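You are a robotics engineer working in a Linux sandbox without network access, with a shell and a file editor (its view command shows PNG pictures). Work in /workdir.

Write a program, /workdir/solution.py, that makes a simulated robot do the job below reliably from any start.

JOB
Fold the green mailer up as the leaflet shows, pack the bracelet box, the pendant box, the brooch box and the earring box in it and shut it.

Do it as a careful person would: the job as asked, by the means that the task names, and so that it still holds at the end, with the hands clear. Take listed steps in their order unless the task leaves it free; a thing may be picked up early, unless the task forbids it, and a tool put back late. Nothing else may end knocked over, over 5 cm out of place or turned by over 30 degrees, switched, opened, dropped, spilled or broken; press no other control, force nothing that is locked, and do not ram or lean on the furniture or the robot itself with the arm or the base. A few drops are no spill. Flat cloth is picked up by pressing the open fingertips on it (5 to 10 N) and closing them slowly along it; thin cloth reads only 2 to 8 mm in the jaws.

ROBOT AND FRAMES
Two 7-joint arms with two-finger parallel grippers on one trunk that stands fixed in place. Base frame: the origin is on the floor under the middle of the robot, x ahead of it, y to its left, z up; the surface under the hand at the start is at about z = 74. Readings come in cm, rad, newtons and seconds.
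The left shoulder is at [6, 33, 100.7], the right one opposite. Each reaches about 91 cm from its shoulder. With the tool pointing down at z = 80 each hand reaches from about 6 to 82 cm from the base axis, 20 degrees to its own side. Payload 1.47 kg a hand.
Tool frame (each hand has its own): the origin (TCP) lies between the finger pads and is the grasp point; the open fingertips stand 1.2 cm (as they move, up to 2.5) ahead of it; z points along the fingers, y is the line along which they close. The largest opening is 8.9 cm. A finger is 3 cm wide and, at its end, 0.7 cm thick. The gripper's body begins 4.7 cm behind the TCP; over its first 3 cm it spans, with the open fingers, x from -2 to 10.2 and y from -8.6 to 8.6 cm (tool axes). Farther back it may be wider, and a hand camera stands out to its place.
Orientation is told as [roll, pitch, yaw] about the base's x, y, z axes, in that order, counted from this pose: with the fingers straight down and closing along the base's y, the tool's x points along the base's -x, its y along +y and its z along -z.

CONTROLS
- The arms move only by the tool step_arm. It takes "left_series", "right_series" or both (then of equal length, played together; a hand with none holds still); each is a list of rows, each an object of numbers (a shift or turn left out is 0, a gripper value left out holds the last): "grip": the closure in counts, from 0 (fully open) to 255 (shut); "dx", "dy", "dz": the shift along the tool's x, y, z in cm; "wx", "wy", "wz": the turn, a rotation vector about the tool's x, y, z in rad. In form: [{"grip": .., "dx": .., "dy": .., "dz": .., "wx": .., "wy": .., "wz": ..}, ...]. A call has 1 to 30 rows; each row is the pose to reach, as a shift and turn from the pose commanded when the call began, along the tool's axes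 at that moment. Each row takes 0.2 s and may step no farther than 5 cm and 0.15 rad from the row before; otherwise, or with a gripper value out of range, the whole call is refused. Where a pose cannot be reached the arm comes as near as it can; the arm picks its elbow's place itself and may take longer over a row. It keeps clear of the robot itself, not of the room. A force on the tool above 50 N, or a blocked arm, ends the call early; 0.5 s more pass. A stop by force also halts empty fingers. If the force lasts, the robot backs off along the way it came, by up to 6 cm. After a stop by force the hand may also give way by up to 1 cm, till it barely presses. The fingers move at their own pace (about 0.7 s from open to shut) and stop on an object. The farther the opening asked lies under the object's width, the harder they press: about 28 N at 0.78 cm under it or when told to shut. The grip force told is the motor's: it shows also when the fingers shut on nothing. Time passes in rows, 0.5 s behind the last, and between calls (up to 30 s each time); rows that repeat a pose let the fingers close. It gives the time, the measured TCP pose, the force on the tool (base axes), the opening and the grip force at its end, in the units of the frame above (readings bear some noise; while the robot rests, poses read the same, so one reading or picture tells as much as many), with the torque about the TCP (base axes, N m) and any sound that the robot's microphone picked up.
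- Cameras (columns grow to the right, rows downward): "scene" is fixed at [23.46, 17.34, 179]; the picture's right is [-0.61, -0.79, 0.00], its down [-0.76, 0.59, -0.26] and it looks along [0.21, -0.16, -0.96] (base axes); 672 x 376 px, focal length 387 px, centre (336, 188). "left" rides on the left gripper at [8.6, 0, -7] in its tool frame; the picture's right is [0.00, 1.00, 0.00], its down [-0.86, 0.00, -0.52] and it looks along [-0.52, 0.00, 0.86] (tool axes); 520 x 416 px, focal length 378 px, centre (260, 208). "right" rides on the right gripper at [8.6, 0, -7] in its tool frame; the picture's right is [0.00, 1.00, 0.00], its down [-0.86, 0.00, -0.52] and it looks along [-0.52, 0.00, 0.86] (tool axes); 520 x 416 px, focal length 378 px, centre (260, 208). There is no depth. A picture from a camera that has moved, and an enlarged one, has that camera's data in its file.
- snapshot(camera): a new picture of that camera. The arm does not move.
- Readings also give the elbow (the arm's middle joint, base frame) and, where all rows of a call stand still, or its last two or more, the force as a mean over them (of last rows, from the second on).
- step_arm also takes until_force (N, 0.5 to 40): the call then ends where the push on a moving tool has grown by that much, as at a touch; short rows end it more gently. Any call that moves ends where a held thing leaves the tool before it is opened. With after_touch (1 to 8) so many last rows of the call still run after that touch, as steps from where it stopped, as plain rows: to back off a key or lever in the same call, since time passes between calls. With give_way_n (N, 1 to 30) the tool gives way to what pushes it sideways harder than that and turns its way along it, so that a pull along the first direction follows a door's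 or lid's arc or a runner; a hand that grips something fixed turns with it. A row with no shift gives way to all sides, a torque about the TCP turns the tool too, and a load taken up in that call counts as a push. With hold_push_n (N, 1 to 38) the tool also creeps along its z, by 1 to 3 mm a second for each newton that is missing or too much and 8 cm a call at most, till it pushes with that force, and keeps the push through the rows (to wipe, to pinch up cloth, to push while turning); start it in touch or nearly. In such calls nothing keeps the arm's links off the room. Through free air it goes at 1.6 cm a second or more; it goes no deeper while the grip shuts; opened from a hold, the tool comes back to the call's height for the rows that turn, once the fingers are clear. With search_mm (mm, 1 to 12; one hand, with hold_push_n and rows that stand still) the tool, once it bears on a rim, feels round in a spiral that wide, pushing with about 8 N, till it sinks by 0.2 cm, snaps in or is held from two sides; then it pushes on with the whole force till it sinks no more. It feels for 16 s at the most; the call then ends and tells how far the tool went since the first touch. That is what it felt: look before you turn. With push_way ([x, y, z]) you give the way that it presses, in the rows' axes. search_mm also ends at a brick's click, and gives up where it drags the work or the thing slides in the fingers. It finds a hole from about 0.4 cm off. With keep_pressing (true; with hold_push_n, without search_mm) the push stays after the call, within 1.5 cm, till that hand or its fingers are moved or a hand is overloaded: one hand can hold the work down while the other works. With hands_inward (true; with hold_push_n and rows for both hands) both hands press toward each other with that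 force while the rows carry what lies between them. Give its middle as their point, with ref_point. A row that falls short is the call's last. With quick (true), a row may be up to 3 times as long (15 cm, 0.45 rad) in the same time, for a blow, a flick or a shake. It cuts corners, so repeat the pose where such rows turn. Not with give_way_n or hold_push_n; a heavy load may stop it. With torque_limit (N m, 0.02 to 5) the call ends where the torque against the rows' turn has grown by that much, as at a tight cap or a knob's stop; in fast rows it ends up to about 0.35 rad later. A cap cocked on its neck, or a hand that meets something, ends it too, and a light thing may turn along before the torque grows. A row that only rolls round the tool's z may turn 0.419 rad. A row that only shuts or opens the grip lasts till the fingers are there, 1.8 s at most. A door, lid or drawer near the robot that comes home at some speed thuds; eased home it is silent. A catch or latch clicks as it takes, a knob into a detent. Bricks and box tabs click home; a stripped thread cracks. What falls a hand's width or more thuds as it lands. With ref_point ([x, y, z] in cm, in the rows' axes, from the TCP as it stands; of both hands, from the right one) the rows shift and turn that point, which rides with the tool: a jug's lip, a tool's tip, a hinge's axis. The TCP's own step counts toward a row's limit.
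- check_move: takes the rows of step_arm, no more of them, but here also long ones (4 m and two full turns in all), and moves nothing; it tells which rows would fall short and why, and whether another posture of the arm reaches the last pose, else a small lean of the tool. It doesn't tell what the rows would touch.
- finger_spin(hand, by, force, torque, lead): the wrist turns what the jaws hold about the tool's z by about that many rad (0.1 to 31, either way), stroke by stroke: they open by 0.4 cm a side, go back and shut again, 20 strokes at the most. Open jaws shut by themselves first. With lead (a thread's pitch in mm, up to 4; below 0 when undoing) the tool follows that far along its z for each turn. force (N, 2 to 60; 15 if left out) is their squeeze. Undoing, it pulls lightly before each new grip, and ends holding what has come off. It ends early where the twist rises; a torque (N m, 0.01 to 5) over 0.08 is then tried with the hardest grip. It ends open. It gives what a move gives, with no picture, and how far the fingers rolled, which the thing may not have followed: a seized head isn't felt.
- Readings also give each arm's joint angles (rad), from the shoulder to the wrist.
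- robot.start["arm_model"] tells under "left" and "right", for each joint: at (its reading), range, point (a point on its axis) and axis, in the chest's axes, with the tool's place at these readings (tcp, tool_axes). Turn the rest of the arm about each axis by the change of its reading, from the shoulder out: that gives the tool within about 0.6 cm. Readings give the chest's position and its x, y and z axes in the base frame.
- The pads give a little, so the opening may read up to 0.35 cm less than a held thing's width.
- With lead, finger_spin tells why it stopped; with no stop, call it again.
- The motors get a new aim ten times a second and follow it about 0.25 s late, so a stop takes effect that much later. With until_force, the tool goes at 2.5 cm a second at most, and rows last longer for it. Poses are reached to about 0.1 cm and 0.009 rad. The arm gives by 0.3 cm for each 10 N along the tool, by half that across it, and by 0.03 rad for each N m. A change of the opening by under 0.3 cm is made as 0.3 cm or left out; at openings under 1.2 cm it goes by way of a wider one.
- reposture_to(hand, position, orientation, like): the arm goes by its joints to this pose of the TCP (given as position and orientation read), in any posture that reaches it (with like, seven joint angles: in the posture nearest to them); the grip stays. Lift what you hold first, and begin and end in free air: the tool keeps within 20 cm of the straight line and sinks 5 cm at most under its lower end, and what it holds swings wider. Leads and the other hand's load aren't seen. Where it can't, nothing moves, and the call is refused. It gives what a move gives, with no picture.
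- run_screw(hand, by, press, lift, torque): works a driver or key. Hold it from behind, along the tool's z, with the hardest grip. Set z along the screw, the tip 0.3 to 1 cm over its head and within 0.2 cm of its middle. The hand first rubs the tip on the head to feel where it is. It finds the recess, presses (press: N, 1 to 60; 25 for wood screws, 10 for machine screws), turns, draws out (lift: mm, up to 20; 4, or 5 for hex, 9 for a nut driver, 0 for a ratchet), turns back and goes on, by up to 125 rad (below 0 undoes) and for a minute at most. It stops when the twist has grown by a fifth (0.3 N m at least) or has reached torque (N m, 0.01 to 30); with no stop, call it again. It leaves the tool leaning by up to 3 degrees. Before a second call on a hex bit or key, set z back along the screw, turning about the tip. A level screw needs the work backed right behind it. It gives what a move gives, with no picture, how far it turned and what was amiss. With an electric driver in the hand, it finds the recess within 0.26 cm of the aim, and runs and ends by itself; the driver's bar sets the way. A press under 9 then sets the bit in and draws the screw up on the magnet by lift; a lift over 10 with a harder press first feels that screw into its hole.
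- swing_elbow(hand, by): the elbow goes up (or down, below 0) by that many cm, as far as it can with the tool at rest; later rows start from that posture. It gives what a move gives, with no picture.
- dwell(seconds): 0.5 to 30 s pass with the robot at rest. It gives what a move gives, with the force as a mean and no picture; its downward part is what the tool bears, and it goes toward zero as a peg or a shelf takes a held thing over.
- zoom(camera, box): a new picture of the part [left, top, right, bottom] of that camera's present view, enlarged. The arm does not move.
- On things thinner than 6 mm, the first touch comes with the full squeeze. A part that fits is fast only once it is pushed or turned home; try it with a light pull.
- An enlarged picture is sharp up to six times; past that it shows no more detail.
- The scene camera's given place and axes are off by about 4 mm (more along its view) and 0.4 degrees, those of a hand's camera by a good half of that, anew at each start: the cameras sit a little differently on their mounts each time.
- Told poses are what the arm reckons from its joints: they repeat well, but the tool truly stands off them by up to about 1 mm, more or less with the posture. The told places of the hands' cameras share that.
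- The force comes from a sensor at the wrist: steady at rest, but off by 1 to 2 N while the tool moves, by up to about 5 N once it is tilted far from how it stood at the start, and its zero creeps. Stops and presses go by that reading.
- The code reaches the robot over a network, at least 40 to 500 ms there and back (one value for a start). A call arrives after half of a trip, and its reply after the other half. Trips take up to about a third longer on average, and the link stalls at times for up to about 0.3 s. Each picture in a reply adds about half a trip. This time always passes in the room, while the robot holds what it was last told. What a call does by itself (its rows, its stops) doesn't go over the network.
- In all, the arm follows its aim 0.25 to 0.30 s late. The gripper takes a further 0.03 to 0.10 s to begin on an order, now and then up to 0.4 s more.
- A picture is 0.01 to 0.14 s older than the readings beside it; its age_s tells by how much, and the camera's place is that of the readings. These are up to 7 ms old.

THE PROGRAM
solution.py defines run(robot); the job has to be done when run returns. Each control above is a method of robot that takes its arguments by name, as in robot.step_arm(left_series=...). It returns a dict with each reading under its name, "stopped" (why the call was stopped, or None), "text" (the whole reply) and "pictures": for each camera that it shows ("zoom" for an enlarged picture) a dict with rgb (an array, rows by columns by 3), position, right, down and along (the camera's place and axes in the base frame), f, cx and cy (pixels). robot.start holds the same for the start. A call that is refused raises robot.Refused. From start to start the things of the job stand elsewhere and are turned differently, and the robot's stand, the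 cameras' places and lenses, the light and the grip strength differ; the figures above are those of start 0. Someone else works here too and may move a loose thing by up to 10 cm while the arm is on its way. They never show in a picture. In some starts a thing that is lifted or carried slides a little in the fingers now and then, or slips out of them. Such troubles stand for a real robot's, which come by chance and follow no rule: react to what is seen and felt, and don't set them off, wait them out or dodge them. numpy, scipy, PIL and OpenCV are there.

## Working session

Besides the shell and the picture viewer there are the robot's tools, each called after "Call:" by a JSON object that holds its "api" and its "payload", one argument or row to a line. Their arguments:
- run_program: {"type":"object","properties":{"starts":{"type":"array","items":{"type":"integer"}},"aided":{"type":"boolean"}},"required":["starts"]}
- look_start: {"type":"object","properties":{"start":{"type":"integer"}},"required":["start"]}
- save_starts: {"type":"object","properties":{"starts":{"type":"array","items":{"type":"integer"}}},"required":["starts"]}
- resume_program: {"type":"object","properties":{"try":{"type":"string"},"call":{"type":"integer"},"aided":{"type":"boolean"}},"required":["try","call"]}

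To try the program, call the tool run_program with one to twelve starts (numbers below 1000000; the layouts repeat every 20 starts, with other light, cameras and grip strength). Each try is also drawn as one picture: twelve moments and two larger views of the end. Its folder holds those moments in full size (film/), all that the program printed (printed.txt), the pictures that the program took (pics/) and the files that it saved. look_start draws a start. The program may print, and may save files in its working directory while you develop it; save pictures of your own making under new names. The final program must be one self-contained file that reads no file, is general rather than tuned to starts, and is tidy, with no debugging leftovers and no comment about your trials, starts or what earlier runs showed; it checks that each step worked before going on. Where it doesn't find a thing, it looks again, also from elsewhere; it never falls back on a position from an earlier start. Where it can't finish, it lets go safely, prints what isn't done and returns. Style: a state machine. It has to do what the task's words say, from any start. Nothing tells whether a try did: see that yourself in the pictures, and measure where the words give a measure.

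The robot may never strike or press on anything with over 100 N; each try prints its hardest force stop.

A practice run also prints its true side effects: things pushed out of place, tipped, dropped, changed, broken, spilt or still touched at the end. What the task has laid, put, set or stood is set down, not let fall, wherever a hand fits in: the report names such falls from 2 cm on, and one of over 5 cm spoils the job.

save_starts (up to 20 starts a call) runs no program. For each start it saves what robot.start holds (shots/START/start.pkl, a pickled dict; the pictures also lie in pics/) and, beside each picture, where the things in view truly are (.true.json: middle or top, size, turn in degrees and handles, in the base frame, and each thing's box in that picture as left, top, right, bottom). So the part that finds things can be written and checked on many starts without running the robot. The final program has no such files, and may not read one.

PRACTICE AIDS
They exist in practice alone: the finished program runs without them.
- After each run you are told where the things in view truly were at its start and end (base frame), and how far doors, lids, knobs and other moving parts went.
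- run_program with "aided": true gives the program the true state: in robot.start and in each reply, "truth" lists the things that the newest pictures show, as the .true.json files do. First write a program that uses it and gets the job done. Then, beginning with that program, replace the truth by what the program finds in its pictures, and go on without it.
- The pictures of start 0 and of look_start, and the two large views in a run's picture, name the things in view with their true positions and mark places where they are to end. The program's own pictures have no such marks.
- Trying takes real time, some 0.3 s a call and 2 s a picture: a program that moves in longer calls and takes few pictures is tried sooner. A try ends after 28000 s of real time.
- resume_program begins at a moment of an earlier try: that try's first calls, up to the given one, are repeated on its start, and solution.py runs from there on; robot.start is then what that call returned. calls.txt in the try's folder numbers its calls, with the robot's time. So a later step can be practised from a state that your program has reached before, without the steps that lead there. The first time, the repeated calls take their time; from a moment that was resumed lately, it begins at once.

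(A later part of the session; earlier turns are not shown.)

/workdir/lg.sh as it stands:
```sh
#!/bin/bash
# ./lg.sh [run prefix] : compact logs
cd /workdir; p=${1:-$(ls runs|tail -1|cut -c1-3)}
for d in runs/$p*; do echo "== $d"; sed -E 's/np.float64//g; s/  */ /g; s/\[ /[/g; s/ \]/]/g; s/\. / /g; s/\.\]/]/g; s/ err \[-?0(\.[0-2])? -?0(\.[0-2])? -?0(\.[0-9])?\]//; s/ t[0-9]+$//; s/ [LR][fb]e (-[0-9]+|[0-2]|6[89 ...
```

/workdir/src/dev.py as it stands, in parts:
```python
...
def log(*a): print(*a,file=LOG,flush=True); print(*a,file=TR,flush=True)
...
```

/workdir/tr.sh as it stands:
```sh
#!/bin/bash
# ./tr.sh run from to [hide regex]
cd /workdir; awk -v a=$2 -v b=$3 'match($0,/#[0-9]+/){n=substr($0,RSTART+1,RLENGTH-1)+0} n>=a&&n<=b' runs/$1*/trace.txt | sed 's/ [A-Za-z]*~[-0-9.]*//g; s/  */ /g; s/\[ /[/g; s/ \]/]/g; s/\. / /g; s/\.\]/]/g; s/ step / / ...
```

Call:
{"api": "run_program", "payload": {
  "starts": [2,3,4,5,7,8,14,17],
  "aided": true
}}

```text
start 2: the program ran to its end; ended at 1117 s after 456 calls; force stops 0; side effects: none; picture: runs/076_start2/film.png
truly, at the start (base frame, cm): green mailer middle [34.1, -12.5, 74.1], turned -68.0 degrees; bracelet box middle [67.2, 14.8, 74.8], turned 159.0 degrees; green mailer inside top [34.5, -12.3, 74.3], turned -68.0 degrees; pendant box middle [45.2, -45.1, 74.8], turned 163.0 degrees; brooch box middle [65.0, -22.7, 74.8], turned -111.0 degrees; earring box middle [56.4, 17.7, 74.8], turned -19.0 degrees; green mailer right wall top middle [40.0, -27.4, 74.1], turned to 0.0 degrees (shut 90.0, open 0.0); green mailer right outer wall middle [38.8, -24.4, 74.1], turned to -0.0 degrees (shut 90.0, open 0.0); green mailer right inner wall middle [41.2, -30.4, 74.1], turned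 to 0.0 degrees (shut 90.0, open 0.0); green mailer right back ear middle [46.4, -20.5, 74.1], turned to 0.0 degrees (shut 90.0, open 0.0); green mailer left back ear middle [37.6, 1.8, 74.1], turned to 0.0 degrees (shut 90.0, open 0.0); green mailer left lid wing middle [46.0, 3.9, 74.1], turned to 0.0 degrees (shut 90.0, open 0.0); green mailer right front ear middle [30.6, -26.7, 74.1], turned to -0.0 degrees (shut 90.0, open 0.0); green mailer left wall top middle [28.2, 2.5, 74.1], turned to 0.0 degrees (shut 90.0, open 0.0); green mailer left outer wall middle [29.4, -0.6, 74.1], turned to -0.0 degrees (shut 90.0, open 0.0); green mailer left inner wall middle [27.0, 5.5, 74.1], turned to 0.0 degrees (shut 90.0, open 0.0)
truly, at the end (base frame, cm): green mailer right wall top middle [43.9, -13.0, 80.0], turned to 90.7 degrees (shut 90.0, open 0.0); green mailer right outer wall middle [43.9, -13.3, 77.1], turned to 89.5 degrees (shut 90.0, open 0.0); green mailer right lid wing middle [43.9, -12.2, 77.6], turned to 89.0 degrees (shut 90.0, open 0.0); green mailer right inner wall middle [43.9, -12.6, 77.1], turned to 88.6 degrees (shut 90.0, open 0.0); green mailer left wall top middle [43.7, 6.1, 80.1], turned to 87.5 degrees (shut 90.0, open 0.0); green mailer left outer wall middle [43.7, 6.4, 77.1], turned to 89.5 degrees (shut 90.0, open 0.0); green mailer lid middle [43.8, -3.5, 79.8], turned to 91.2 degrees (shut 90.0, open 0.0); green mailer left lid wing middle [43.7, 5.3, 77.7], turned to 89.0 degrees (shut 90.0, open 0.0); green mailer left inner wall middle [43.7, 5.7, 77.2], turned to 91.8 degrees (shut 90.0, open 0.0); green mailer front wall middle [38.1, -3.5, 77.1], turned to 89.2 degrees (shut 90.0, open 0.0); green mailer tuck flap middle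 [38.4, -3.5, 77.0], turned to 88.4 degrees (shut 90.0, open 0.0); green mailer back wall middle [49.4, -3.4, 77.1], turned to 91.2 degrees (shut 90.0, open 0.0); ring box lid middle [36.5, -59.5, 74.8], turned -97.0 degrees; gold box neck middle [53.0, -60.0, 75.7], turned -84.0 degrees
truly, parts that move: green mailer right wall top turns from 90 (shut) to 0 (open) degrees: 0 at the start, -0.5 to 98.8 on the way, 90.7 at the end; green mailer right outer wall turns from 90 (shut) to 0 (open) degrees: -0 at the start, -0 to 90.5 on the way, 89.5 at the end; green mailer right inner wall turns from 90 (shut) to 0 (open) degrees: 0 at the start, 0 to 109.3 on the way, 88.6 at the end; green mailer right back ear turns from 90 (shut) to 0 (open) degrees: 0 at the start, -29.7 to 145.4 on the way, 89.5 at the end; green mailer left back ear turns from 90 (shut) to 0 (open) degrees: 0 at the start, -29.7 to 144.7 on the way, 89.5 at the end; green mailer left lid wing turns from 90 (shut) to 0 (open) degrees: 0 at the start, 0 to 169.6 on the way, 89 at the end; green mailer right front ear turns from 90 (shut) to 0 (open) degrees: -0 at the start, -34.3 to 150.9 on the way, 89.5 at the end; green mailer left wall top turns from 90 (shut) to 0 (open) degrees: 0 at the start, -0.4 to 98.2 on the way, 87.5 at the end

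start 3: the program ran to its end; ended at 1138 s after 501 calls; force stops 0; side effects: none; picture: runs/076_start3/film.png
truly, at the start (base frame, cm): green mailer middle [35.1, -8.5, 74.1], turned -88.0 degrees; bracelet box middle [56.9, 22.6, 74.8], turned 169.0 degrees; green mailer inside top [35.5, -8.5, 74.3], turned -88.0 degrees; pendant box middle [26.7, -38.7, 74.8], turned 5.0 degrees; brooch box middle [45.8, -32.0, 74.8], turned 108.0 degrees; earring box middle [29.1, 17.2, 74.8], turned -61.0 degrees; green mailer right inner wall middle [35.6, -27.8, 74.1], turned to 0.0 degrees (shut 90.0, open 0.0); green mailer right wall top middle [35.5, -24.6, 74.1], turned to 0.0 degrees (shut 90.0, open 0.0); green mailer right back ear middle [43.9, -20.3, 74.1], turned to 0.0 degrees (shut 90.0, open 0.0); green mailer right outer wall middle [35.4, -21.3, 74.1], turned to -0.0 degrees (shut 90.0, open 0.0); green mailer right lid wing middle [52.5, -18.9, 74.1], turned to 0.0 degrees (shut 90.0, open 0.0); gold box neck middle [48.0, -60.0, 75.7], turned -84.0 degrees; green mailer left wall top middle [34.6, 7.6, 74.1], turned to 0.0 degrees (shut 90.0, open 0.0); green mailer left outer wall middle [34.7, 4.3, 74.1], turned to -0.0 degrees (shut 90.0, open 0.0); green mailer left back ear middle [43.2, 3.7, 74.1], turned to 0.0 degrees (shut 90.0, open 0.0); green mailer left inner wall middle [34.5, 10.8, 74.1], turned to 0.0 degrees (shut 90.0, open 0.0)
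truly, at the end (base frame, cm): green mailer right wall top middle [44.7, -12.5, 80.1], turned to 90.3 degrees (shut 90.0, open 0.0); green mailer right outer wall middle [44.7, -12.8, 77.1], turned to 89.5 degrees (shut 90.0, open 0.0); green mailer right lid wing middle [44.7, -11.7, 77.6], turned to 89.0 degrees (shut 90.0, open 0.0); green mailer right inner wall middle [44.7, -12.1, 77.1], turned to 89.0 degrees (shut 90.0, open 0.0); green mailer left wall top middle [44.2, 6.6, 80.1], turned to 85.8 degrees (shut 90.0, open 0.0); green mailer left outer wall middle [44.2, 6.9, 77.1], turned to 89.5 degrees (shut 90.0, open 0.0); green mailer left lid wing middle [44.2, 5.8, 77.7], turned to 89.0 degrees (shut 90.0, open 0.0); green mailer left inner wall middle [44.2, 6.2, 77.2], turned to 93.5 degrees (shut 90.0, open 0.0); green mailer lid middle [44.4, -3.0, 79.8], turned to 91.2 degrees (shut 90.0, open 0.0); green mailer front wall middle [38.7, -3.1, 77.1], turned to 89.2 degrees (shut 90.0, open 0.0); green mailer tuck flap middle [39.0, -3.1, 77.0], turned to 88.4 degrees (shut 90.0, open 0.0); green mailer back wall middle [50.0, -2.8, 77.1], turned to 91.2 degrees (shut 90.0, open 0.0); mailer leaflet middle [74.1, -14.1, 87.3], turned -99.0 degrees; gold box neck middle [48.0, -60.0, 75.7], turned -84.0 degrees; ring box lid middle [31.5, -59.5, 74.8], turned -97.0 degrees
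truly, parts that move: green mailer right inner wall turns from 90 (shut) to 0 (open) degrees: 0 at the start, 0 to 108.8 on the way, 89 at the end; green mailer right wall top turns from 90 (shut) to 0 (open) degrees: 0 at the start, -0.5 to 96.2 on the way, 90.3 at the end; green mailer right back ear turns from 90 (shut) to 0 (open) degrees: 0 at the start, -38.9 to 145.4 on the way, 89.5 at the end; green mailer right outer wall turns from 90 (shut) to 0 (open) degrees: -0 at the start, -0 to 90.5 on the way, 89.5 at the end; green mailer right lid wing turns from 90 (shut) to 0 (open) degrees: 0 at the start, 0 to 166.9 on the way, 89 at the end; green mailer left wall top turns from 90 (shut) to 0 (open) degrees: 0 at the start, 0 to 98.1 on the way, 85.8 at the end; green mailer left outer wall turns from 90 (shut) to 0 (open) degrees: -0 at the start, -0 to 90.5 on the way, 89.5 at the end; green mailer left back ear turns from 90 (shut) to 0 (open) degrees: 0 at the start, -38.9 to 142.8 on the way, 89.5 at the end

start 4: the program ran to its end; ended at 1205 s after 560 calls; force stops 0; side effects: none; picture: runs/076_start4/film.png
truly, at the start (base frame, cm): green mailer middle [31.3, -7.6, 74.1], turned -98.0 degrees; bracelet box middle [55.4, 17.9, 74.8], turned -92.0 degrees; green mailer inside top [31.7, -7.6, 74.3], turned -98.0 degrees; pendant box middle [39.9, -31.6, 74.8], turned -60.0 degrees; brooch box middle [49.7, -42.8, 74.8], turned -119.0 degrees; earring box middle [41.6, 22.4, 74.8], turned 85.0 degrees; green mailer left lid wing middle [49.8, 0.8, 74.1], turned to 0.0 degrees (shut 90.0, open 0.0); green mailer left back ear middle [41.3, 3.1, 74.1], turned to 0.0 degrees (shut 90.0, open 0.0); green mailer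 left inner wall middle [34.0, 11.6, 74.1], turned to 0.0 degrees (shut 90.0, open 0.0); green mailer right lid wing middle [46.7, -20.7, 74.1], turned to 0.0 degrees (shut 90.0, open 0.0); green mailer left wall top middle [33.5, 8.4, 74.1], turned to 0.0 degrees (shut 90.0, open 0.0); green mailer left outer wall middle [33.1, 5.1, 74.1], turned to -0.0 degrees (shut 90.0, open 0.0); green mailer right back ear middle [38.0, -20.6, 74.1], turned to 0.0 degrees (shut 90.0, open 0.0); green mailer tuck flap middle [56.2, -11.1, 74.1], turned to -0.0 degrees (shut 90.0, open 0.0); green mailer lid middle [48.2, -9.9, 74.1], turned to -0.0 degrees (shut 90.0, open 0.0); green mailer back wall middle [39.8, -8.8, 74.1], turned to -0.0 degrees (shut 90.0, open 0.0)
truly, at the end (base frame, cm): green mailer left wall top middle [45.0, 10.3, 80.1], turned to 85.6 degrees (shut 90.0, open 0.0); green mailer right wall top middle [45.3, -8.7, 80.1], turned to 87.2 degrees (shut 90.0, open 0.0); green mailer left outer wall middle [45.0, 10.7, 77.1], turned to 89.5 degrees (shut 90.0, open 0.0); green mailer left lid wing middle [45.0, 9.5, 77.7], turned to 89.0 degrees (shut 90.0, open 0.0); green mailer left inner wall middle [45.0, 9.9, 77.2], turned to 93.7 degrees (shut 90.0, open 0.0); green mailer right outer wall middle [45.3, -9.1, 77.1], turned to 89.5 degrees (shut 90.0, open 0.0); green mailer right lid wing middle [45.3, -7.9, 77.6], turned to 89.0 degrees (shut 90.0, open 0.0); green mailer right inner wall middle [45.3, -8.3, 77.2], turned to 92.1 degrees (shut 90.0, open 0.0); green mailer lid middle [45.2, 0.8, 79.8], turned to 91.1 degrees (shut 90.0, open 0.0); gold box neck middle [48.0, -55.0, 75.7], turned -84.0 degrees; green mailer front wall middle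 [39.5, 0.7, 77.1], turned to 89.1 degrees (shut 90.0, open 0.0); green mailer tuck flap middle [39.8, 0.7, 77.0], turned to 88.5 degrees (shut 90.0, open 0.0); ring box lid middle [31.5, -54.5, 74.8], turned -97.0 degrees; green mailer back wall middle [50.7, 0.9, 77.1], turned to 91.3 degrees (shut 90.0, open 0.0); mailer leaflet middle [76.0, -10.5, 87.3], turned -85.0 degrees
truly, parts that move: green mailer left lid wing turns from 90 (shut) to 0 (open) degrees: 0 at the start, 0 to 168.4 on the way, 89 at the end; green mailer left back ear turns from 90 (shut) to 0 (open) degrees: 0 at the start, -37.4 to 143.1 on the way, 89.5 at the end; green mailer left inner wall turns from 90 (shut) to 0 (open) degrees: 0 at the start, 0 to 109.5 on the way, 93.7 at the end; green mailer right lid wing turns from 90 (shut) to 0 (open) degrees: 0 at the start, 0 to 169 on the way, 89 at the end; green mailer left wall top turns from 90 (shut) to 0 (open) degrees: 0 at the start, 0 to 98 on the way, 85.6 at the end; green mailer left outer wall turns from 90 (shut) to 0 (open) degrees: -0 at the start, -0 to 90.5 on the way, 89.5 at the end; green mailer right back ear turns from 90 (shut) to 0 (open) degrees: 0 at the start, -37.4 to 142.8 on the way, 89.5 at the end; green mailer tuck flap turns from 90 (shut) to 0 (open) degrees: -0 at the start, -0 to 137.9 on the way, 88.5 at the end
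Trying to clear the room for folding: the bracelet box is not properly in the fingers.
Trying to pack the boxes: the pendant box has moved.
Trying to shut the lid: stopped (left hand): the held thing left the tool; the commanded pose is now the measured one.

start 5: the program ran to its end; ended at 1037 s after 469 calls; force stops 0; side effects: none; picture: runs/076_start5/film.png
truly, at the start (base frame, cm): green mailer middle [42.2, -2.5, 74.1], turned -78.0 degrees; bracelet box middle [49.5, 31.2, 74.8], turned -60.0 degrees; green mailer inside top [42.6, -2.5, 74.3], turned -78.0 degrees; pendant box middle [56.6, -24.4, 74.8], turned 57.0 degrees; brooch box middle [47.0, -36.0, 74.8], turned 129.0 degrees; earring box middle [62.6, 21.2, 74.8], turned -123.0 degrees; green mailer left back ear middle [48.0, 11.0, 74.1], turned to 0.0 degrees (shut 90.0, open 0.0); green mailer left wall top middle [38.8, 13.2, 74.1], turned to 0.0 degrees (shut 90.0, open 0.0); green mailer left outer wall middle [39.5, 10.0, 74.1], turned to -0.0 degrees (shut 90.0, open 0.0); green mailer left inner wall middle [38.2, 16.4, 74.1], turned to 0.0 degrees (shut 90.0, open 0.0); green mailer left lid wing middle [56.7, 11.7, 74.1], turned to 0.0 degrees (shut 90.0, open 0.0); green mailer right inner wall middle [46.2, -21.4, 74.1], turned to 0.0 degrees (shut 90.0, open 0.0); green mailer right wall top middle [45.5, -18.3, 74.1], turned to 0.0 degrees (shut 90.0, open 0.0); green mailer right front ear middle [36.4, -16.0, 74.1], turned to -0.0 degrees (shut 90.0, open 0.0); green mailer right outer wall middle [44.8, -15.1, 74.1], turned to -0.0 degrees (shut 90.0, open 0.0); green mailer left front ear middle [31.4, 7.4, 74.1], turned to -0.0 degrees (shut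 90.0, open 0.0)
truly, at the end (base frame, cm): green mailer right wall top middle [43.8, -9.6, 80.0], turned to 90.7 degrees (shut 90.0, open 0.0); green mailer left wall top middle [43.6, 9.4, 80.1], turned to 86.8 degrees (shut 90.0, open 0.0); green mailer right outer wall middle [43.8, -10.0, 77.1], turned to 89.5 degrees (shut 90.0, open 0.0); green mailer left outer wall middle [43.5, 9.7, 77.1], turned to 89.5 degrees (shut 90.0, open 0.0); green mailer right lid wing middle [43.8, -8.8, 77.6], turned to 89.0 degrees (shut 90.0, open 0.0); green mailer left lid wing middle [43.6, 8.6, 77.7], turned to 89.0 degrees (shut 90.0, open 0.0); green mailer right inner wall middle [43.8, -9.2, 77.1], turned to 88.6 degrees (shut 90.0, open 0.0); green mailer left inner wall middle [43.6, 9.0, 77.2], turned to 92.5 degrees (shut 90.0, open 0.0); green mailer lid middle [43.7, -0.1, 79.8], turned to 91.2 degrees (shut 90.0, open 0.0); ring box lid middle [41.5, -54.5, 74.8], turned -97.0 degrees; green mailer front wall middle [38.0, -0.2, 77.1], turned to 89.2 degrees (shut 90.0, open 0.0); green mailer tuck flap middle [38.3, -0.2, 77.0], turned to 88.4 degrees (shut 90.0, open 0.0); green mailer back wall middle [49.3, 0.0, 77.1], turned to 91.3 degrees (shut 90.0, open 0.0)
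truly, parts that move: green mailer left back ear turns from 90 (shut) to 0 (open) degrees: 0 at the start, -35.6 to 144.5 on the way, 89.5 at the end; green mailer left wall top turns from 90 (shut) to 0 (open) degrees: 0 at the start, 0 to 98 on the way, 86.8 at the end; green mailer left outer wall turns from 90 (shut) to 0 (open) degrees: -0 at the start, -0 to 90.5 on the way, 89.5 at the end; green mailer left inner wall turns from 90 (shut) to 0 (open) degrees: 0 at the start, 0 to 109.2 on the way, 92.5 at the end; green mailer left lid wing turns from 90 (shut) to 0 (open) degrees: 0 at the start, 0 to 170.5 on the way, 89 at the end; green mailer right inner wall turns from 90 (shut) to 0 (open) degrees: 0 at the start, 0 to 109.2 on the way, 88.6 at the end; green mailer right wall top turns from 90 (shut) to 0 (open) degrees: 0 at the start, -0.4 to 98 on the way, 90.7 at the end; green mailer right front ear turns from 90 (shut) to 0 (open) degrees: -0 at the start, -25.8 to 151.1 on the way, 89.5 at the end

start 7: the program ran to its end; ended at 788 s after 325 calls; force stops 0; side effects: none; picture: runs/076_start7/film.png
truly, at the start (base frame, cm): green mailer middle [37.6, -14.8, 74.1], turned -77.0 degrees; bracelet box middle [50.0, 9.9, 74.8], turned 168.0 degrees; green mailer inside top [38.0, -14.7, 74.3], turned -77.0 degrees; pendant box middle [60.6, -28.2, 74.8], turned -170.0 degrees; brooch box middle [54.7, -43.4, 74.8], turned 172.0 degrees; earring box middle [55.5, 22.5, 74.8], turned -45.0 degrees; green mailer left back ear middle [43.1, -1.2, 74.1], turned to 0.0 degrees (shut 90.0, open 0.0); green mailer left lid wing middle [51.8, -0.3, 74.1], turned to 0.0 degrees (shut 90.0, open 0.0); green mailer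 left inner wall middle [33.1, 4.0, 74.1], turned to 0.0 degrees (shut 90.0, open 0.0); green mailer right wall top middle [41.3, -30.5, 74.1], turned to 0.0 degrees (shut 90.0, open 0.0); green mailer right outer wall middle [40.6, -27.3, 74.1], turned to -0.0 degrees (shut 90.0, open 0.0); green mailer left wall top middle [33.9, 0.8, 74.1], turned to 0.0 degrees (shut 90.0, open 0.0); green mailer right inner wall middle [42.1, -33.6, 74.1], turned to 0.0 degrees (shut 90.0, open 0.0); green mailer left outer wall middle [34.6, -2.4, 74.1], turned to -0.0 degrees (shut 90.0, open 0.0); green mailer right back ear middle [48.6, -24.5, 74.1], turned to 0.0 degrees (shut 90.0, open 0.0); green mailer right front ear middle [32.1, -28.4, 74.1], turned to -0.0 degrees (shut 90.0, open 0.0)
truly, at the end (base frame, cm): green mailer middle [44.0, 0.0, 74.1], turned -90.0 degrees; bracelet box middle [49.9, 34.6, 74.8], turned 168.0 degrees; green mailer inside top [44.4, 0.0, 74.3], turned -90.0 degrees; pendant box middle [52.9, -19.9, 74.8], turned -110.0 degrees; brooch box middle [54.7, -43.4, 74.8], turned 172.0 degrees; earring box middle [62.0, 23.9, 74.8], turned -45.0 degrees; green mailer right lid wing middle [49.5, -10.9, 85.6], turned to 0.1 degrees (shut 90.0, open 0.0); green mailer left lid wing middle [49.6, 10.8, 85.6], turned to 0.0 degrees (shut 90.0, open 0.0); green mailer left wall top middle [44.1, 9.5, 80.1], turned to 86.6 degrees (shut 90.0, open 0.0); green mailer right wall top middle [44.0, -9.5, 80.0], turned to 93.4 degrees (shut 90.0, open 0.0); green mailer tuck flap middle [49.5, 0.0, 93.6], turned to 1.1 degrees (shut 90.0, open 0.0); green mailer left outer wall middle [44.1, 9.8, 77.1], turned to 89.5 degrees (shut 90.0, open 0.0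); green mailer right outer wall middle [44.0, -9.9, 77.1], turned to 89.5 degrees (shut 90.0, open 0.0); green mailer left front ear middle [40.9, 9.5, 77.0], turned to 89.5 degrees (shut 90.0, open 0.0); green mailer right front ear middle [40.8, -9.5, 77.0], turned to 89.5 degrees (shut 90.0, open 0.0); green mailer left inner wall middle [44.1, 9.1, 77.2], turned to 92.7 degrees (shut 90.0, open 0.0)
truly, parts that move: green mailer left back ear turns from 90 (shut) to 0 (open) degrees: 0 at the start, -38.4 to 143.8 on the way, 89.5 at the end; green mailer left lid wing turns from 90 (shut) to 0 (open) degrees: 0 at the start, 0 to 0.1 on the way, 0 at the end; green mailer left inner wall turns from 90 (shut) to 0 (open) degrees: 0 at the start, 0 to 109 on the way, 92.7 at the end; green mailer right wall top turns from 90 (shut) to 0 (open) degrees: 0 at the start, -0.4 to 99 on the way, 93.4 at the end; green mailer right outer wall turns from 90 (shut) to 0 (open) degrees: -0 at the start, -0.1 to 90.4 on the way, 89.5 at the end; green mailer left wall top turns from 90 (shut) to 0 (open) degrees: 0 at the start, 0 to 97.9 on the way, 86.6 at the end; green mailer right inner wall turns from 90 (shut) to 0 (open) degrees: 0 at the start, 0 to 108.7 on the way, 85.9 at the end; green mailer left outer wall turns from 90 (shut) to 0 (open) degrees: -0 at the start, -0 to 90.5 on the way, 89.5 at the end
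Trying to pack the boxes: the pendant box is not properly in the fingers.
Trying to pack the boxes: no hand can shift the pendant box.
Trying to pack the boxes: no hand can shift the pendant box.
Trying to pack the boxes: no hand can shift the pendant box.
Not done: pack the boxes; fold the tuck flap and the wings; shut the lid.

start 8: the program ran to its end; ended at 1186 s after 526 calls; force stops 0; side effects: none; picture: runs/076_start8/film.png
truly, at the start (base frame, cm): green mailer middle [44.8, 7.7, 74.1], turned -101.0 degrees; bracelet box middle [62.1, 28.2, 74.8], turned -75.0 degrees; green mailer inside top [45.2, 7.6, 74.3], turned -101.0 degrees; pendant box middle [67.9, -14.1, 74.8], turned -26.0 degrees; brooch box middle [48.3, -23.1, 74.8], turned 135.0 degrees; earring box middle [70.6, 30.5, 74.8], turned -90.0 degrees; green mailer right lid wing middle [59.5, -6.4, 74.1], turned to 0.0 degrees (shut 90.0, open 0.0); green mailer left front ear middle [38.9, 21.1, 74.1], turned to -0.0 degrees (shut 90.0, open 0.0); gold box neck middle [63.0, -35.0, 75.7], turned -84.0 degrees; green mailer left outer wall middle [47.3, 20.2, 74.1], turned to -0.0 degrees (shut 90.0, open 0.0); green mailer left wall top middle [48.0, 23.5, 74.1], turned to 0.0 degrees (shut 90.0, open 0.0); green mailer right back ear middle [50.7, -5.7, 74.1], turned to 0.0 degrees (shut 90.0, open 0.0); green mailer left inner wall middle [48.6, 26.6, 74.1], turned to 0.0 degrees (shut 90.0, open 0.0); green mailer front wall middle [36.4, 9.4, 74.1], turned to 0.0 degrees (shut 90.0, open 0.0); ring box lid middle [46.5, -34.5, 74.8], turned -97.0 degrees; green mailer left back ear middle [55.5, 17.8, 74.1], turned to 0.0 degrees (shut 90.0, open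 0.0)
truly, at the end (base frame, cm): ring box lid middle [46.5, -34.5, 74.8], turned -97.0 degrees; green mailer left wall top middle [44.8, 9.5, 80.1], turned to 86.4 degrees (shut 90.0, open 0.0); green mailer right wall top middle [45.3, -9.5, 80.1], turned to 87.8 degrees (shut 90.0, open 0.0); green mailer left outer wall middle [44.8, 9.9, 77.1], turned to 89.5 degrees (shut 90.0, open 0.0); green mailer right outer wall middle [45.3, -9.8, 77.1], turned to 89.5 degrees (shut 90.0, open 0.0); green mailer left lid wing middle [44.9, 8.8, 77.7], turned to 89.0 degrees (shut 90.0, open 0.0); green mailer left inner wall middle [44.8, 9.2, 77.2], turned to 92.9 degrees (shut 90.0, open 0.0); green mailer right lid wing middle [45.3, -8.7, 77.6], turned to 89.0 degrees (shut 90.0, open 0.0); green mailer right inner wall middle [45.3, -9.1, 77.2], turned to 91.5 degrees (shut 90.0, open 0.0); gold box neck middle [63.0, -35.0, 75.7], turned -84.0 degrees; green mailer lid middle [45.1, 0.0, 79.8], turned to 91.2 degrees (shut 90.0, open 0.0); green mailer front wall middle [39.4, -0.1, 77.1], turned to 89.2 degrees (shut 90.0, open 0.0); green mailer tuck flap middle [39.7, -0.1, 77.0], turned to 88.4 degrees (shut 90.0, open 0.0); green mailer back wall middle [50.6, 0.2, 77.1], turned to 91.2 degrees (shut 90.0, open 0.0)
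truly, parts that move: green mailer right lid wing turns from 90 (shut) to 0 (open) degrees: 0 at the start, 0 to 168.7 on the way, 89 at the end; green mailer left front ear turns from 90 (shut) to 0 (open) degrees: -0 at the start, -25.4 to 148 on the way, 89.5 at the end; green mailer left outer wall turns from 90 (shut) to 0 (open) degrees: -0 at the start, -0 to 90.5 on the way, 89.5 at the end; green mailer left wall top turns from 90 (shut) to 0 (open) degrees: 0 at the start, 0 to 98.6 on the way, 86.4 at the end; green mailer right back ear turns from 90 (shut) to 0 (open) degrees: 0 at the start, -28.8 to 145.2 on the way, 89.5 at the end; green mailer left inner wall turns from 90 (shut) to 0 (open) degrees: 0 at the start, 0 to 109.3 on the way, 92.9 at the end; green mailer front wall turns from 90 (shut) to 0 (open) degrees: 0 at the start, 0 to 148.3 on the way, 89.2 at the end; green mailer left back ear turns from 90 (shut) to 0 (open) degrees: 0 at the start, -28.8 to 144.1 on the way, 89.5 at the end

start 14: the program ran to its end; ended at 1065 s after 524 calls; force stops 0; side effects: none; picture: runs/076_start14/film.png
truly, at the start (base frame, cm): green mailer middle [34.7, -9.2, 74.1], turned -79.0 degrees; bracelet box middle [49.2, 16.5, 74.8], turned -173.0 degrees; green mailer inside top [35.1, -9.1, 74.3], turned -79.0 degrees; pendant box middle [54.5, -32.0, 74.8], turned 49.0 degrees; brooch box middle [68.7, -26.6, 74.8], turned -177.0 degrees; earring box middle [45.1, 28.0, 74.8], turned -87.0 degrees; green mailer right back ear middle [45.2, -19.4, 74.1], turned to 0.0 degrees (shut 90.0, open 0.0); green mailer right lid wing middle [53.5, -16.7, 74.1], turned to 0.0 degrees (shut 90.0, open 0.0); green mailer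 left back ear middle [40.8, 4.2, 74.1], turned to 0.0 degrees (shut 90.0, open 0.0); green mailer right inner wall middle [38.3, -28.1, 74.1], turned to 0.0 degrees (shut 90.0, open 0.0); green mailer left lid wing middle [49.5, 4.7, 74.1], turned to 0.0 degrees (shut 90.0, open 0.0); green mailer right wall top middle [37.7, -25.0, 74.1], turned to 0.0 degrees (shut 90.0, open 0.0); green mailer right outer wall middle [37.1, -21.7, 74.1], turned to -0.0 degrees (shut 90.0, open 0.0); green mailer left inner wall middle [31.1, 9.8, 74.1], turned to 0.0 degrees (shut 90.0, open 0.0); green mailer left wall top middle [31.7, 6.6, 74.1], turned to 0.0 degrees (shut 90.0, open 0.0); green mailer left outer wall middle [32.3, 3.4, 74.1], turned to -0.0 degrees (shut 90.0, open 0.0)
truly, at the end (base frame, cm): green mailer left wall top middle [44.9, 10.1, 80.1], turned to 86.5 degrees (shut 90.0, open 0.0); green mailer right wall top middle [45.2, -9.0, 80.0], turned to 91.6 degrees (shut 90.0, open 0.0); green mailer left outer wall middle [44.9, 10.4, 77.1], turned to 89.5 degrees (shut 90.0, open 0.0); green mailer left lid wing middle [44.9, 9.3, 77.7], turned to 89.0 degrees (shut 90.0, open 0.0); green mailer left inner wall middle [44.9, 9.7, 77.2], turned to 92.8 degrees (shut 90.0, open 0.0); green mailer right outer wall middle [45.2, -9.3, 77.1], turned to 89.5 degrees (shut 90.0, open 0.0); green mailer right lid wing middle [45.2, -8.2, 77.6], turned to 89.0 degrees (shut 90.0, open 0.0); green mailer right inner wall middle [45.1, -8.6, 77.1], turned to 87.7 degrees (shut 90.0, open 0.0); green mailer lid middle [45.1, 0.5, 79.8], turned to 91.1 degrees (shut 90.0, open 0.0); ring box lid middle [36.5, -54.5, 74.8], turned -97.0 degrees; green mailer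 front wall middle [39.3, 0.5, 77.1], turned to 89.1 degrees (shut 90.0, open 0.0); green mailer tuck flap middle [39.6, 0.5, 77.0], turned to 88.5 degrees (shut 90.0, open 0.0); gold box neck middle [53.0, -55.0, 75.7], turned -84.0 degrees; green mailer back wall middle [50.6, 0.6, 77.1], turned to 91.3 degrees (shut 90.0, open 0.0)
truly, parts that move: green mailer right back ear turns from 90 (shut) to 0 (open) degrees: 0 at the start, -32 to 146.2 on the way, 89.5 at the end; green mailer right lid wing turns from 90 (shut) to 0 (open) degrees: 0 at the start, 0 to 168.2 on the way, 89 at the end; green mailer left back ear turns from 90 (shut) to 0 (open) degrees: 0 at the start, -32 to 145.3 on the way, 89.5 at the end; green mailer right inner wall turns from 90 (shut) to 0 (open) degrees: 0 at the start, -0.8 to 108 on the way, 87.7 at the end; green mailer left lid wing turns from 90 (shut) to 0 (open) degrees: 0 at the start, 0 to 169 on the way, 89 at the end; green mailer right wall top turns from 90 (shut) to 0 (open) degrees: 0 at the start, -2.2 to 99.3 on the way, 91.6 at the end; green mailer right outer wall turns from 90 (shut) to 0 (open) degrees: -0 at the start, -0.4 to 90.5 on the way, 89.5 at the end; green mailer left inner wall turns from 90 (shut) to 0 (open) degrees: 0 at the start, 0 to 108 on the way, 92.8 at the end

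start 17: the program ran to its end; ended at 1056 s after 478 calls; force stops 0; side effects: none; picture: runs/076_start17/film.png
truly, at the start (base frame, cm): green mailer middle [43.1, -6.3, 74.1], turned -117.0 degrees; bracelet box middle [63.6, 19.4, 74.8], turned 83.0 degrees; green mailer inside top [43.5, -6.5, 74.3], turned -117.0 degrees; pendant box middle [54.8, -41.4, 74.8], turned -35.0 degrees; brooch box middle [59.9, -33.3, 74.8], turned 23.0 degrees; earring box middle [45.8, 30.5, 74.8], turned -133.0 degrees; green mailer right inner wall middle [34.2, -23.4, 74.1], turned to 0.0 degrees (shut 90.0, open 0.0); green mailer left front ear middle [41.1, 8.3, 74.1], turned to -0.0 degrees (shut 90.0, open 0.0); green mailer right wall top middle [35.7, -20.6, 74.1], turned to 0.0 degrees (shut 90.0, open 0.0); green mailer right outer wall middle [37.2, -17.6, 74.1], turned to -0.0 degrees (shut 90.0, open 0.0); green mailer right back ear middle [45.1, -20.8, 74.1], turned to 0.0 degrees (shut 90.0, open 0.0); green mailer front wall middle [35.5, -2.3, 74.1], turned to 0.0 degrees (shut 90.0, open 0.0); green mailer left outer wall middle [49.0, 5.1, 74.1], turned to -0.0 degrees (shut 90.0, open 0.0); green mailer left wall top middle [50.5, 8.0, 74.1], turned to 0.0 degrees (shut 90.0, open 0.0); green mailer left inner wall middle [52.0, 10.9, 74.1], turned to 0.0 degrees (shut 90.0, open 0.0); green mailer right lid wing middle [53.3, -23.8, 74.1], turned to 0.0 degrees (shut 90.0, open 0.0)
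truly, at the end (base frame, cm): green mailer right wall top middle [43.3, -12.2, 80.0], turned to 90.8 degrees (shut 90.0, open 0.0); green mailer right outer wall middle [43.3, -12.6, 77.1], turned to 89.5 degrees (shut 90.0, open 0.0); green mailer right lid wing middle [43.4, -11.4, 77.6], turned to 89.0 degrees (shut 90.0, open 0.0); green mailer right inner wall middle [43.3, -11.8, 77.1], turned to 88.5 degrees (shut 90.0, open 0.0); green mailer left wall top middle [43.1, 6.8, 80.1], turned to 88.6 degrees (shut 90.0, open 0.0); green mailer left outer wall middle [43.1, 7.2, 77.1], turned to 89.5 degrees (shut 90.0, open 0.0); green mailer left lid wing middle [43.2, 6.0, 77.7], turned to 89.0 degrees (shut 90.0, open 0.0); green mailer left inner wall middle [43.1, 6.4, 77.2], turned to 90.7 degrees (shut 90.0, open 0.0); green mailer lid middle [43.3, -2.7, 79.8], turned to 91.2 degrees (shut 90.0, open 0.0); green mailer front wall middle [37.5, -2.8, 77.1], turned to 89.2 degrees (shut 90.0, open 0.0); green mailer tuck flap middle [37.8, -2.8, 77.0], turned to 88.4 degrees (shut 90.0, open 0.0); green mailer back wall middle [48.8, -2.6, 77.1], turned to 91.2 degrees (shut 90.0, open 0.0)
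truly, parts that move: green mailer right inner wall turns from 90 (shut) to 0 (open) degrees: 0 at the start, 0 to 108.5 on the way, 88.5 at the end; green mailer left front ear turns from 90 (shut) to 0 (open) degrees: -0 at the start, -24.2 to 147 on the way, 89.5 at the end; green mailer right wall top turns from 90 (shut) to 0 (open) degrees: 0 at the start, -0.5 to 98.9 on the way, 90.8 at the end; green mailer right outer wall turns from 90 (shut) to 0 (open) degrees: -0 at the start, -0 to 90.5 on the way, 89.5 at the end; green mailer right back ear turns from 90 (shut) to 0 (open) degrees: 0 at the start, -34.7 to 143.9 on the way, 89.5 at the end; green mailer front wall turns from 90 (shut) to 0 (open) degrees: 0 at the start, 0 to 148.1 on the way, 89.2 at the end; green mailer left outer wall turns from 90 (shut) to 0 (open) degrees: -0 at the start, -0 to 90.5 on the way, 89.5 at the end; green mailer left wall top turns from 90 (shut) to 0 (open) degrees: 0 at the start, 0 to 98.9 on the way, 88.6 at the end
Trying to pack the boxes: the box meets something on its way down.
```

```bash
cd /workdir; cp -r src src_v5; cat > ev.sh <<'E'
#!/bin/bash
# ./ev.sh [run] : only the unusual events of each try, and where the boxes were put
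cd /workdir; p=${1:-$(ls runs|tail -1|cut -c1-3)}
for d in runs/$p*; do echo "== $d: $(grep -oE '^[A-Z_]+' $d/log.txt | uniq -c | awk 'BEGIN{n["SURVEY"]=1;n["EARS"]=3;n["PACK"]=8;n["LID_FLAPS"]=4;n["END"]=1} $1!=(($2 in n)?n[$2]:2){printf "%s×%s ",$2,$1}') clicks $(grep -c click $d/log.txt)"
grep -E 'LEANT|STOP|SHORT|!!|thud|marks|Error' $d/log.txt | sed -E 's/  */ /g; s/Trouble//; s/; the commanded.*//' | cut -c1-130 | awk '/marks/{if(++m>2)next} {print}'
grep ' put ' $d/log.txt | sed -E 's/  */ /g; s/\[ /[/g; s/ \]/]/g; s/ put (...) \[[^]]*\]/\1/' | grep -vE ' 0\.[89]\]' | tr '\n' ';'; echo; done
E
chmod +x ev.sh; ./ev.sh; cat /tmp/rand1.txt | cut -c1-200 | head -40
```

```text
== runs/076_start14: CLEAR×4 BREAK_IN×4 EARS×4  clicks 2
pen [4.81 -0.04 1.1] -0;ear [-1.64 3.54 1.1] 0;bro [-1.77 -3.07 1.1] 0;bra [-1.13 0.24 2.8] 0;
== runs/076_start17: PACK×9  clicks 2
 marks -inf
 marks -inf
 !! ('the box meets something on its way down') #274
pen [3.17 0.13 1.1] 1;ear [-1.86 3.46 1.1] -0;bro [-1.93 -3.04 1.1] -0;bra [-1.07 -0.04 2.8] -0;
== runs/076_start2:  clicks 2
pen [3.73 0.09 1.1] 0;ear [-1.87 3.38 1.1] -0;bro [-1.9 -3.04 1.1] -0;bra [-1.3 -0.05 2.8] -0;
== runs/076_start3: CLEAR×4 EARS×4  clicks 2
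pen [3.48 0.02 1.1] -0;ear [-1.9 3.39 1.1] 1;bro [-1.89 -3.14 1.1] -0;bra [-1.1 -0.33 2.8] -0;
== runs/076_start4: CLEAR×5 EARS×4 PACK×10 SHUT×3  clicks 2
 STOP #27 stopped in row 7 (left hand): the held thing left the tool
 !! ('the bracelet box is not properly in the fingers') #28
 !! ('the pendant box has moved') #321
 marks -inf
 marks -inf
 !! ('stopped (left hand): the held thing left the tool
pen [4.21 0.02 1.1] 0;ear [-1.68 3.43 1.1] 0;bro [-1.71 -3.03 1.1] -0;bra [-1.03 0.05 2.8] -0;
== runs/076_start5: CLEAR×3  clicks 2
pen [3.22 -0.01 1.1] -0;ear [-1.93 3.39 1.1] 1;bro [-2.09 -3.18 1.1] -0;bra [-1. 0.01 2.8] 1;
== runs/076_start7: CLEAR×4 PACK×5  clicks 2
 marks -inf
 marks -inf
 !! ('the pendant box is not properly in the fingers') #312
 !! ('no hand can shift the pendant box') #319
 !! ('no hand can shift the pendant box') #322
 !! ('no hand can shift the pendant box') #325

== runs/076_start8: CLEAR×3 EARS×4 PACK×10  clicks 2
 marks -inf
 marks -inf
pen [4.68 0.07 1.1] -0;ear [-2.08 3.5 1.1] -0;bro [-1.47 -3.16 1.1] -0;bra [-0.9 -0.3 2.8] 1;
   SHORT left scoop_front_wall
   !! break an arm fell short of its way
6 706 M-37 bra 75,39,143 pen 55,-32,50 bro 75,-37,115 ear 43,26,33 | pen>55,-34,+0 ear>43,32,+0 B0.6 PEN EAR bro>48,-23,+0 BRO BRA 9s
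** break        out 51.9 8 retire gap -0.9 scoop_front_wall lim 0.06 l 7 retire marks 0.4@0 7s
```

```bash
cd /workdir && H='fr|ba|li|tu|[LR][a-z]*'; ./tr.sh 076_start4 25 31 "$H" | cut -d'|' -f1| cut -c1-130; echo; ./tr.sh 076_start7 303 322 "$H" | cut -d'|' -f1| cut -c1-130 | grep -v truth; echo; ./tr.sh 076_start17 266 277 "$H" | cut -d'|' -f1| cut -c1-130
```

```text
 #25 l 5 [20.46 28.62 0.97] F [-0.1 0.2 -0.1] w6.08 until=7 
 #26 l 1 [20.46 28.62 0.68] F [-0.3 0.2 0.1] w3.94 
 #27 l 9 [28.61 32.94 4.59] F [-0.4 -0.1 -0.2] w0.00 
 STOP #27 stopped in row 7 (left hand): the held thing left the tool; the commanded pose is now the 
 MOVED #27 bracelet box [55.5, 18.0, 74.9] [60.4, 19.6, 74.8]
 #28 l 2 [28.89 32.99 2.38] F [-0.3 0.2 0.3] w0.00 
 !! Trouble('the bracelet box is not properly in the fingers') #28
 #29 l 1 [28.91 32.99 2.35] F [-0.2 0.1 0.1] w0.82 
 #30 l 5 [28.97 32.99 9.31] F [-0.4 0.1 -0.3] w0.82 
 #31 l 5 [28.93 32.92 25.79] F [0.2 -0.3 -0.4] w8.89 

 #306 repo r 0 [0.45 -22.53 25.95] F [-0.3 -0.2 -0.3] w8.85 
 #307 r 6 [0.43 -22.53 13.93] F [-0.3 -0.4 -0.3] w8.85 
 #308 r 2 [0.43 -22.54 9.04] F [-0.5 -0.5 -0.4] w8.85 
 box pendant box 1 [47.4 -23.9 68] err [-0.2 -0 -0]
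 #310 r 4 [2.36 -23.38 3.78] F [0 0 -0.6] w8.55 
 MOVED #310 pendant box [47.6, -23.9, 74.8] [52.8, -19.9, 74.8]
 #311 r 5 [3.29 -23.77 1.48] F [-0.3 -0.4 -0.6] w8.55 until=7 
 #312 r 1 [3.62 -23.88 0.47] F [-0.2 -0.3 -0.5] w0.00 
 !! Trouble('the pendant box is not properly in the fingers') #312
 #313 r 1 [3.63 -23.89 0.44] F [-0.2 -0.3 -0.4] w0.80 
 #314 r 5 [1.23 -22.9 6.92] F [-0.4 -0.5 -0.5] w0.80 
 #315 r 6 [0.7 -22.73 25.87] F [-0.1 -0.4 -0.4] w8.89 
 #316 repo r 0 [-1.77 -28.92 27.81] F [0.2 -0.3 -0.1] w8.89 
PACK #316 t758
 seen [44 -0.1 -0.5] L0.92 err [0 -0.1 -0.5] li 0(1)
 in False
 box pendant box 3 [74.6 -32.5 89.2] err [21.7 -12.6 19.2]
 marks -inf 1.2
 marks 0.4
 marks -inf 1.2
 marks -inf
 marks -inf 1.2
 marks -inf
 marks -inf
 marks -inf 1.2
 marks 0.4
 !! Trouble('no hand can shift the pendant box') #319
PACK #319 t758
 seen [44 -0.1 -0.6] L0.92 err [0 -0.1 -0.6] li 0(1)
 marks -inf 1.2
 marks 0.4
 marks -inf 1.2
 marks -inf
 marks -inf 1.2
 marks -inf
 marks -inf
 marks -inf 1.2
 marks 0.4
 !! Trouble('no hand can shift the pendant box') #322
PACK #322 t758
 seen [44 -0.1 -0.6] L0.92 err [0 -0.1 -0.6] li 0(1)
 marks -inf 1.2
 marks 0.4
 marks -inf 1.2
 marks -inf
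 marks -inf 1.2
 marks -inf
 marks -inf
 marks -inf 1.2
 marks 0.4

 #266 r 5 [3.5 -23.55 2.24] F [-1.4 0.4 -0.1] w0.00 until=6 
 #267 r 5 [3.69 -23.47 1.76] F [-1.5 0.5 0.7] w0.00 until=6 
 #268 r 4 [4.33 -23.74 2.55] F [-1.5 0.6 0] w0.00 
 #269 r 5 [4.36 -23.71 1.76] F [-1.6 0.5 0.5] w0.00 until=6 
 #270 r 4 [4.98 -23.74 2.56] F [-1.4 0.6 0] w0.00 
 #271 r 5 [4.98 -23.74 1.77] F [-1.3 0.4 0.4] w0.00 until=6 
 #272 r 4 [4.8 -24.43 2.5] F [-1.8 0.6 0] w0.00 
 #273 r 5 [4.83 -24.42 1.75] F [-1.2 0.5 0.4] w0.00 until=6 
 #274 r 4 [5.26 -24.89 2.57] F [-1.4 0.6 0.1] w0.00 
 !! Trouble('the box meets something on its way down') #274
 #275 r 1 [5.27 -24.87 2.52] F [-1.5 0.5 0] w0.79 
 #276 r 5 [5.26 -24.95 9.57] F [-1.4 0.6 0.2] w0.79 
 #277 r 5 [5.19 -24.98 25.74] F [-1.4 0.6 0.1] w8.88 
```

```bash
cd /workdir && ./lg.sh 076_start14 | sed -n '7,11p' | cut -c1-200; grep -n -B8 -A3 '!! .*left the tool' runs/076_start4/trace.txt | cut -d'|' -f1 | cut -c1-130; grep -h 'heard\|slid\|slip' runs/076*/texts.txt | sort | uniq -c
```

```text
CLEAR #64 [34.8 -9.1 10.5]
BREAK_IN #67 [34.8 -9.1 10.5] fr -1(0) ba -0(-0) ba 0
BREAK_IN #98 [36.2 0 -0.2] err [-0.7 0 -0.2] fr 33 ba 29 ba 29
BREAK_IN #110 [36.3 0 -0.3] err [-0.7 0 -0.3] fr 35 ba 29 ba 29
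BREAK_IN #122 [36.9 0.2 1.8] fr 34 ba 28(29) ba -0
626-   #515 repo l 0 [ 5.61  4.48 25.89] F [ 0.   1.1 -0.4] w8.89 
627-   #516 step l 5 [ 5.32  4.57 22.35] F [-0.1  0.4 -0.4] w5.19 
628-   #517 step l 12 [ 4.35  4.45 14.47] F [-0.4  0.9  4. ] w2.65 
629-   #518 step r 1 [-2.68 -9.48  3.01] F [-0.2  0.7 -0.5] w2.65 
630-   #519 step r 4 [-4.01 -9.51  7.95] F [-0.2  0.5 -0.2] w2.65 
631-   #520 step r 6 [-4.36 -9.54 25.84] F [-0.3  0.6 -0.3] w8.89 
632-   #521 repo r 0 [ -3.02 -28.87  27.76] F [-0.2  0.7 -0.4] w8.89 
633-   STOP #521 stopped (left hand): the held thing left the tool; the commanded pose is now the measured 
634:  !! Trouble('stopped (left hand): the held thing left the tool; the commanded pose is now the measured one') #521
635-   #522 step l 5 [ 6.16  4.43 21.12] F [ 0.   0.9 -0.5] w2.50 
636-   #523 step l 2 [ 6.5   4.41 25.87] F [-0.3  0.7 -0.5] w8.89 
637-   #524 repo l 0 [-2.34 29.09 27.73] F [ 0.   0.5 -0.5] w8.89 
     16 heard: click, click
```

```bash
cd /workdir && ./tr.sh 076_start4 517 524 'fr|[LR][a-z]*' | cut -c1-150; grep -A22 '^# 521 ' runs/076_start4/texts.txt | grep -E '^#|left_(grip|ft)|stopped' | cut -c1-200; ./tr.sh 076_start17 262 266 'fr|ba|li|tu|[LR][a-z]*' | cut -c1-150; ./tr.sh 076_start14 101 124 'li|tu|[LR][a-z]*' | cut -c1-130 | grep -v 'repo\|truth'
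```

```text
 #517 l 12 [4.35 4.45 14.47] F [-0.4 0.9 4] w2.65 | [-0.08 0.06 0.2] 0 ba=89.4 tu=133.6
 #518 r 1 [-2.68 -9.48 3.01] F [-0.2 0.7 -0.5] w2.65 | [-0.08 0.06 0.1] 0 ba=89.4 tu=134.0
 #519 r 4 [-4.01 -9.51 7.95] F [-0.2 0.5 -0.2] w2.65 | [-0.08 0.06 0.1] 0 ba=89.4 tu=134.7
 #520 r 6 [-4.36 -9.54 25.84] F [-0.3 0.6 -0.3] w8.89 | [-0.08 0.06 0.1] 0 ba=89.4 li=1.6 tu=135.1
 #521 repo r 0 [-3.02 -28.87 27.76] F [-0.2 0.7 -0.4] w8.89 | [-0.18 0.06 0.2] 0 ba=90.1 tu=135.7
 STOP #521 stopped (left hand): the held thing left the tool; the commanded pose is now the measured 
 !! Trouble('stopped (left hand): the held thing left the tool; the commanded pose is now the measured one') #521
 #522 l 5 [6.16 4.43 21.12] F [0 0.9 -0.5] w2.50 | [0.93 0.85 0.1] -1 ba=90.2 li=1.6 tu=82.5
 #523 l 2 [6.5 4.41 25.87] F [-0.3 0.7 -0.5] w8.89 | [0.93 0.85 0.1] -1 ba=90.2 li=1.6 tu=82.5
 #524 repo l 0 [-2.34 29.09 27.73] F [0 0.5 -0.5] w8.89 | [0.93 0.85 0.1] -1 ba=90.0 li=1.7 tu=82.5
SHUT #524 t1146
 seen [45.6 0.7 0.5] L0.88 err [0 -0.1 0.5] li 3(2) tu 83(82)
 truth ba=90.0 li=1.7 tu=82.5
 marks 1.1
# 521 reposture_to time_s: 1139.3
left_ft_force: [-1.1, 1.3, 2.1]
left_gripper_width: 2.54
left_grip_force: 0.2
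stopped (left hand): the held thing left the tool; the commanded pose is now the measured one
# 522 step_arm time_s: 1141.1
 #262 r 4 [10.88 -38.6 3.53] F [-1.5 0.6 0.1] w6.47 | [-0.15 0.01 0.1] -0
 #263 r 5 [10.81 -38.68 1.01] F [-1.5 0.6 0.2] w6.47 until=7 | [-0.15 0.01 0.1] -0
 #264 r 1 [10.86 -38.7 0.67] F [-1.6 0.9 2.5] w4.32 | [-0.15 0.01 0.1] -0
 #265 r 13 [3.51 -23.54 2.42] F [-1.4 0.5 0.1] w4.22 | [-0.15 0.01 0.1] -0
 MOVED #265 pendant box [54.7, -41.5, 74.9] [47.3, -26.4, 74.8]
 #266 r 5 [3.5 -23.55 2.24] F [-1.4 0.4 -0.1] w0.00 until=6 | [-0.15 0.01 0.1] -0
 #103 r 8 [-0.09 -17.34 7.5] F [0 0 -0.1] w8.16 | [0.68 -0.03 2.9] 0 fr=33.8 ba=28.6
 #106 r 5 [-0.11 -17.3 1.28] F [-1.6 0.8 3.9] w8.32 | [0.68 -0.03 2.7] 0 fr=33.7 ba=28.4
 #107 r 8 [-0.06 -17.28 1.13] F [-4.3 0.9 9.6] w8.48 hold_=10 | [0.58 -0.03 2.6] 0 fr=33.7 ba=28.4
 #108 r 3 [-0.09 -17.29 2.06] F [-0 0.3 -0.4] w8.08 | [0.78 -0.03 2.9] 0 fr=33.7 ba=28.5
 STOP #108 stopped in row 3 (right hand): the held thing left the tool; the commanded pose is now the
 #109 r 7 [-0.16 -17.38 25.87] F [-0 0.2 -0.4] w8.88 | [0.78 -0.03 2.9] 0 fr=33.7
BREAK_IN #110 t205
 seen [36.3 0 -0.3] L0.98 err [-0.7 0 -0.3] fr 35 ba 29 ba 29
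 marks 1.2
 #115 r 8 [-0.03 -17.27 7.54] F [0.3 0.2 0.1] w8.20 | [0.67 -0.02 2.9] 0 fr=33.7 ba=28.5
 #118 r 5 [0.01 -17.24 1.15] F [0.1 0.2 -0.1] w8.20 | [0.47 0.08 0.2] 2 fr=33.7 ba=28.3
 MOVED #118 green mailer [37.0, 0.0, 76.9] [36.8, 0.1, 74.2]
 #119 r 8 [0.12 -17.25 0.55] F [-1.1 -1.5 8] w8.36 hold_=10 | [0.47 0.08 0.2] 2 fr=33.7 ba=28.4
 #120 r 3 [-0.02 -17.19 1.48] F [0.3 0.1 -0.1] w8.12 | [0.47 0.08 0.2] 2 fr=33.7 ba=28.4
 STOP #120 stopped in row 3 (right hand): the held thing left the tool; the commanded pose is now the
 #121 r 8 [-0.01 -17.26 25.85] F [0.2 0.3 -0.3] w8.88 | [0.47 0.08 0.2] 2 fr=33.7 ba=28.6
BREAK_IN #122 t220
 seen [36.9 0.2 1.8] L0.97 err [0.1 0.1 -0.2] fr 34 ba 28(29) ba -0
```

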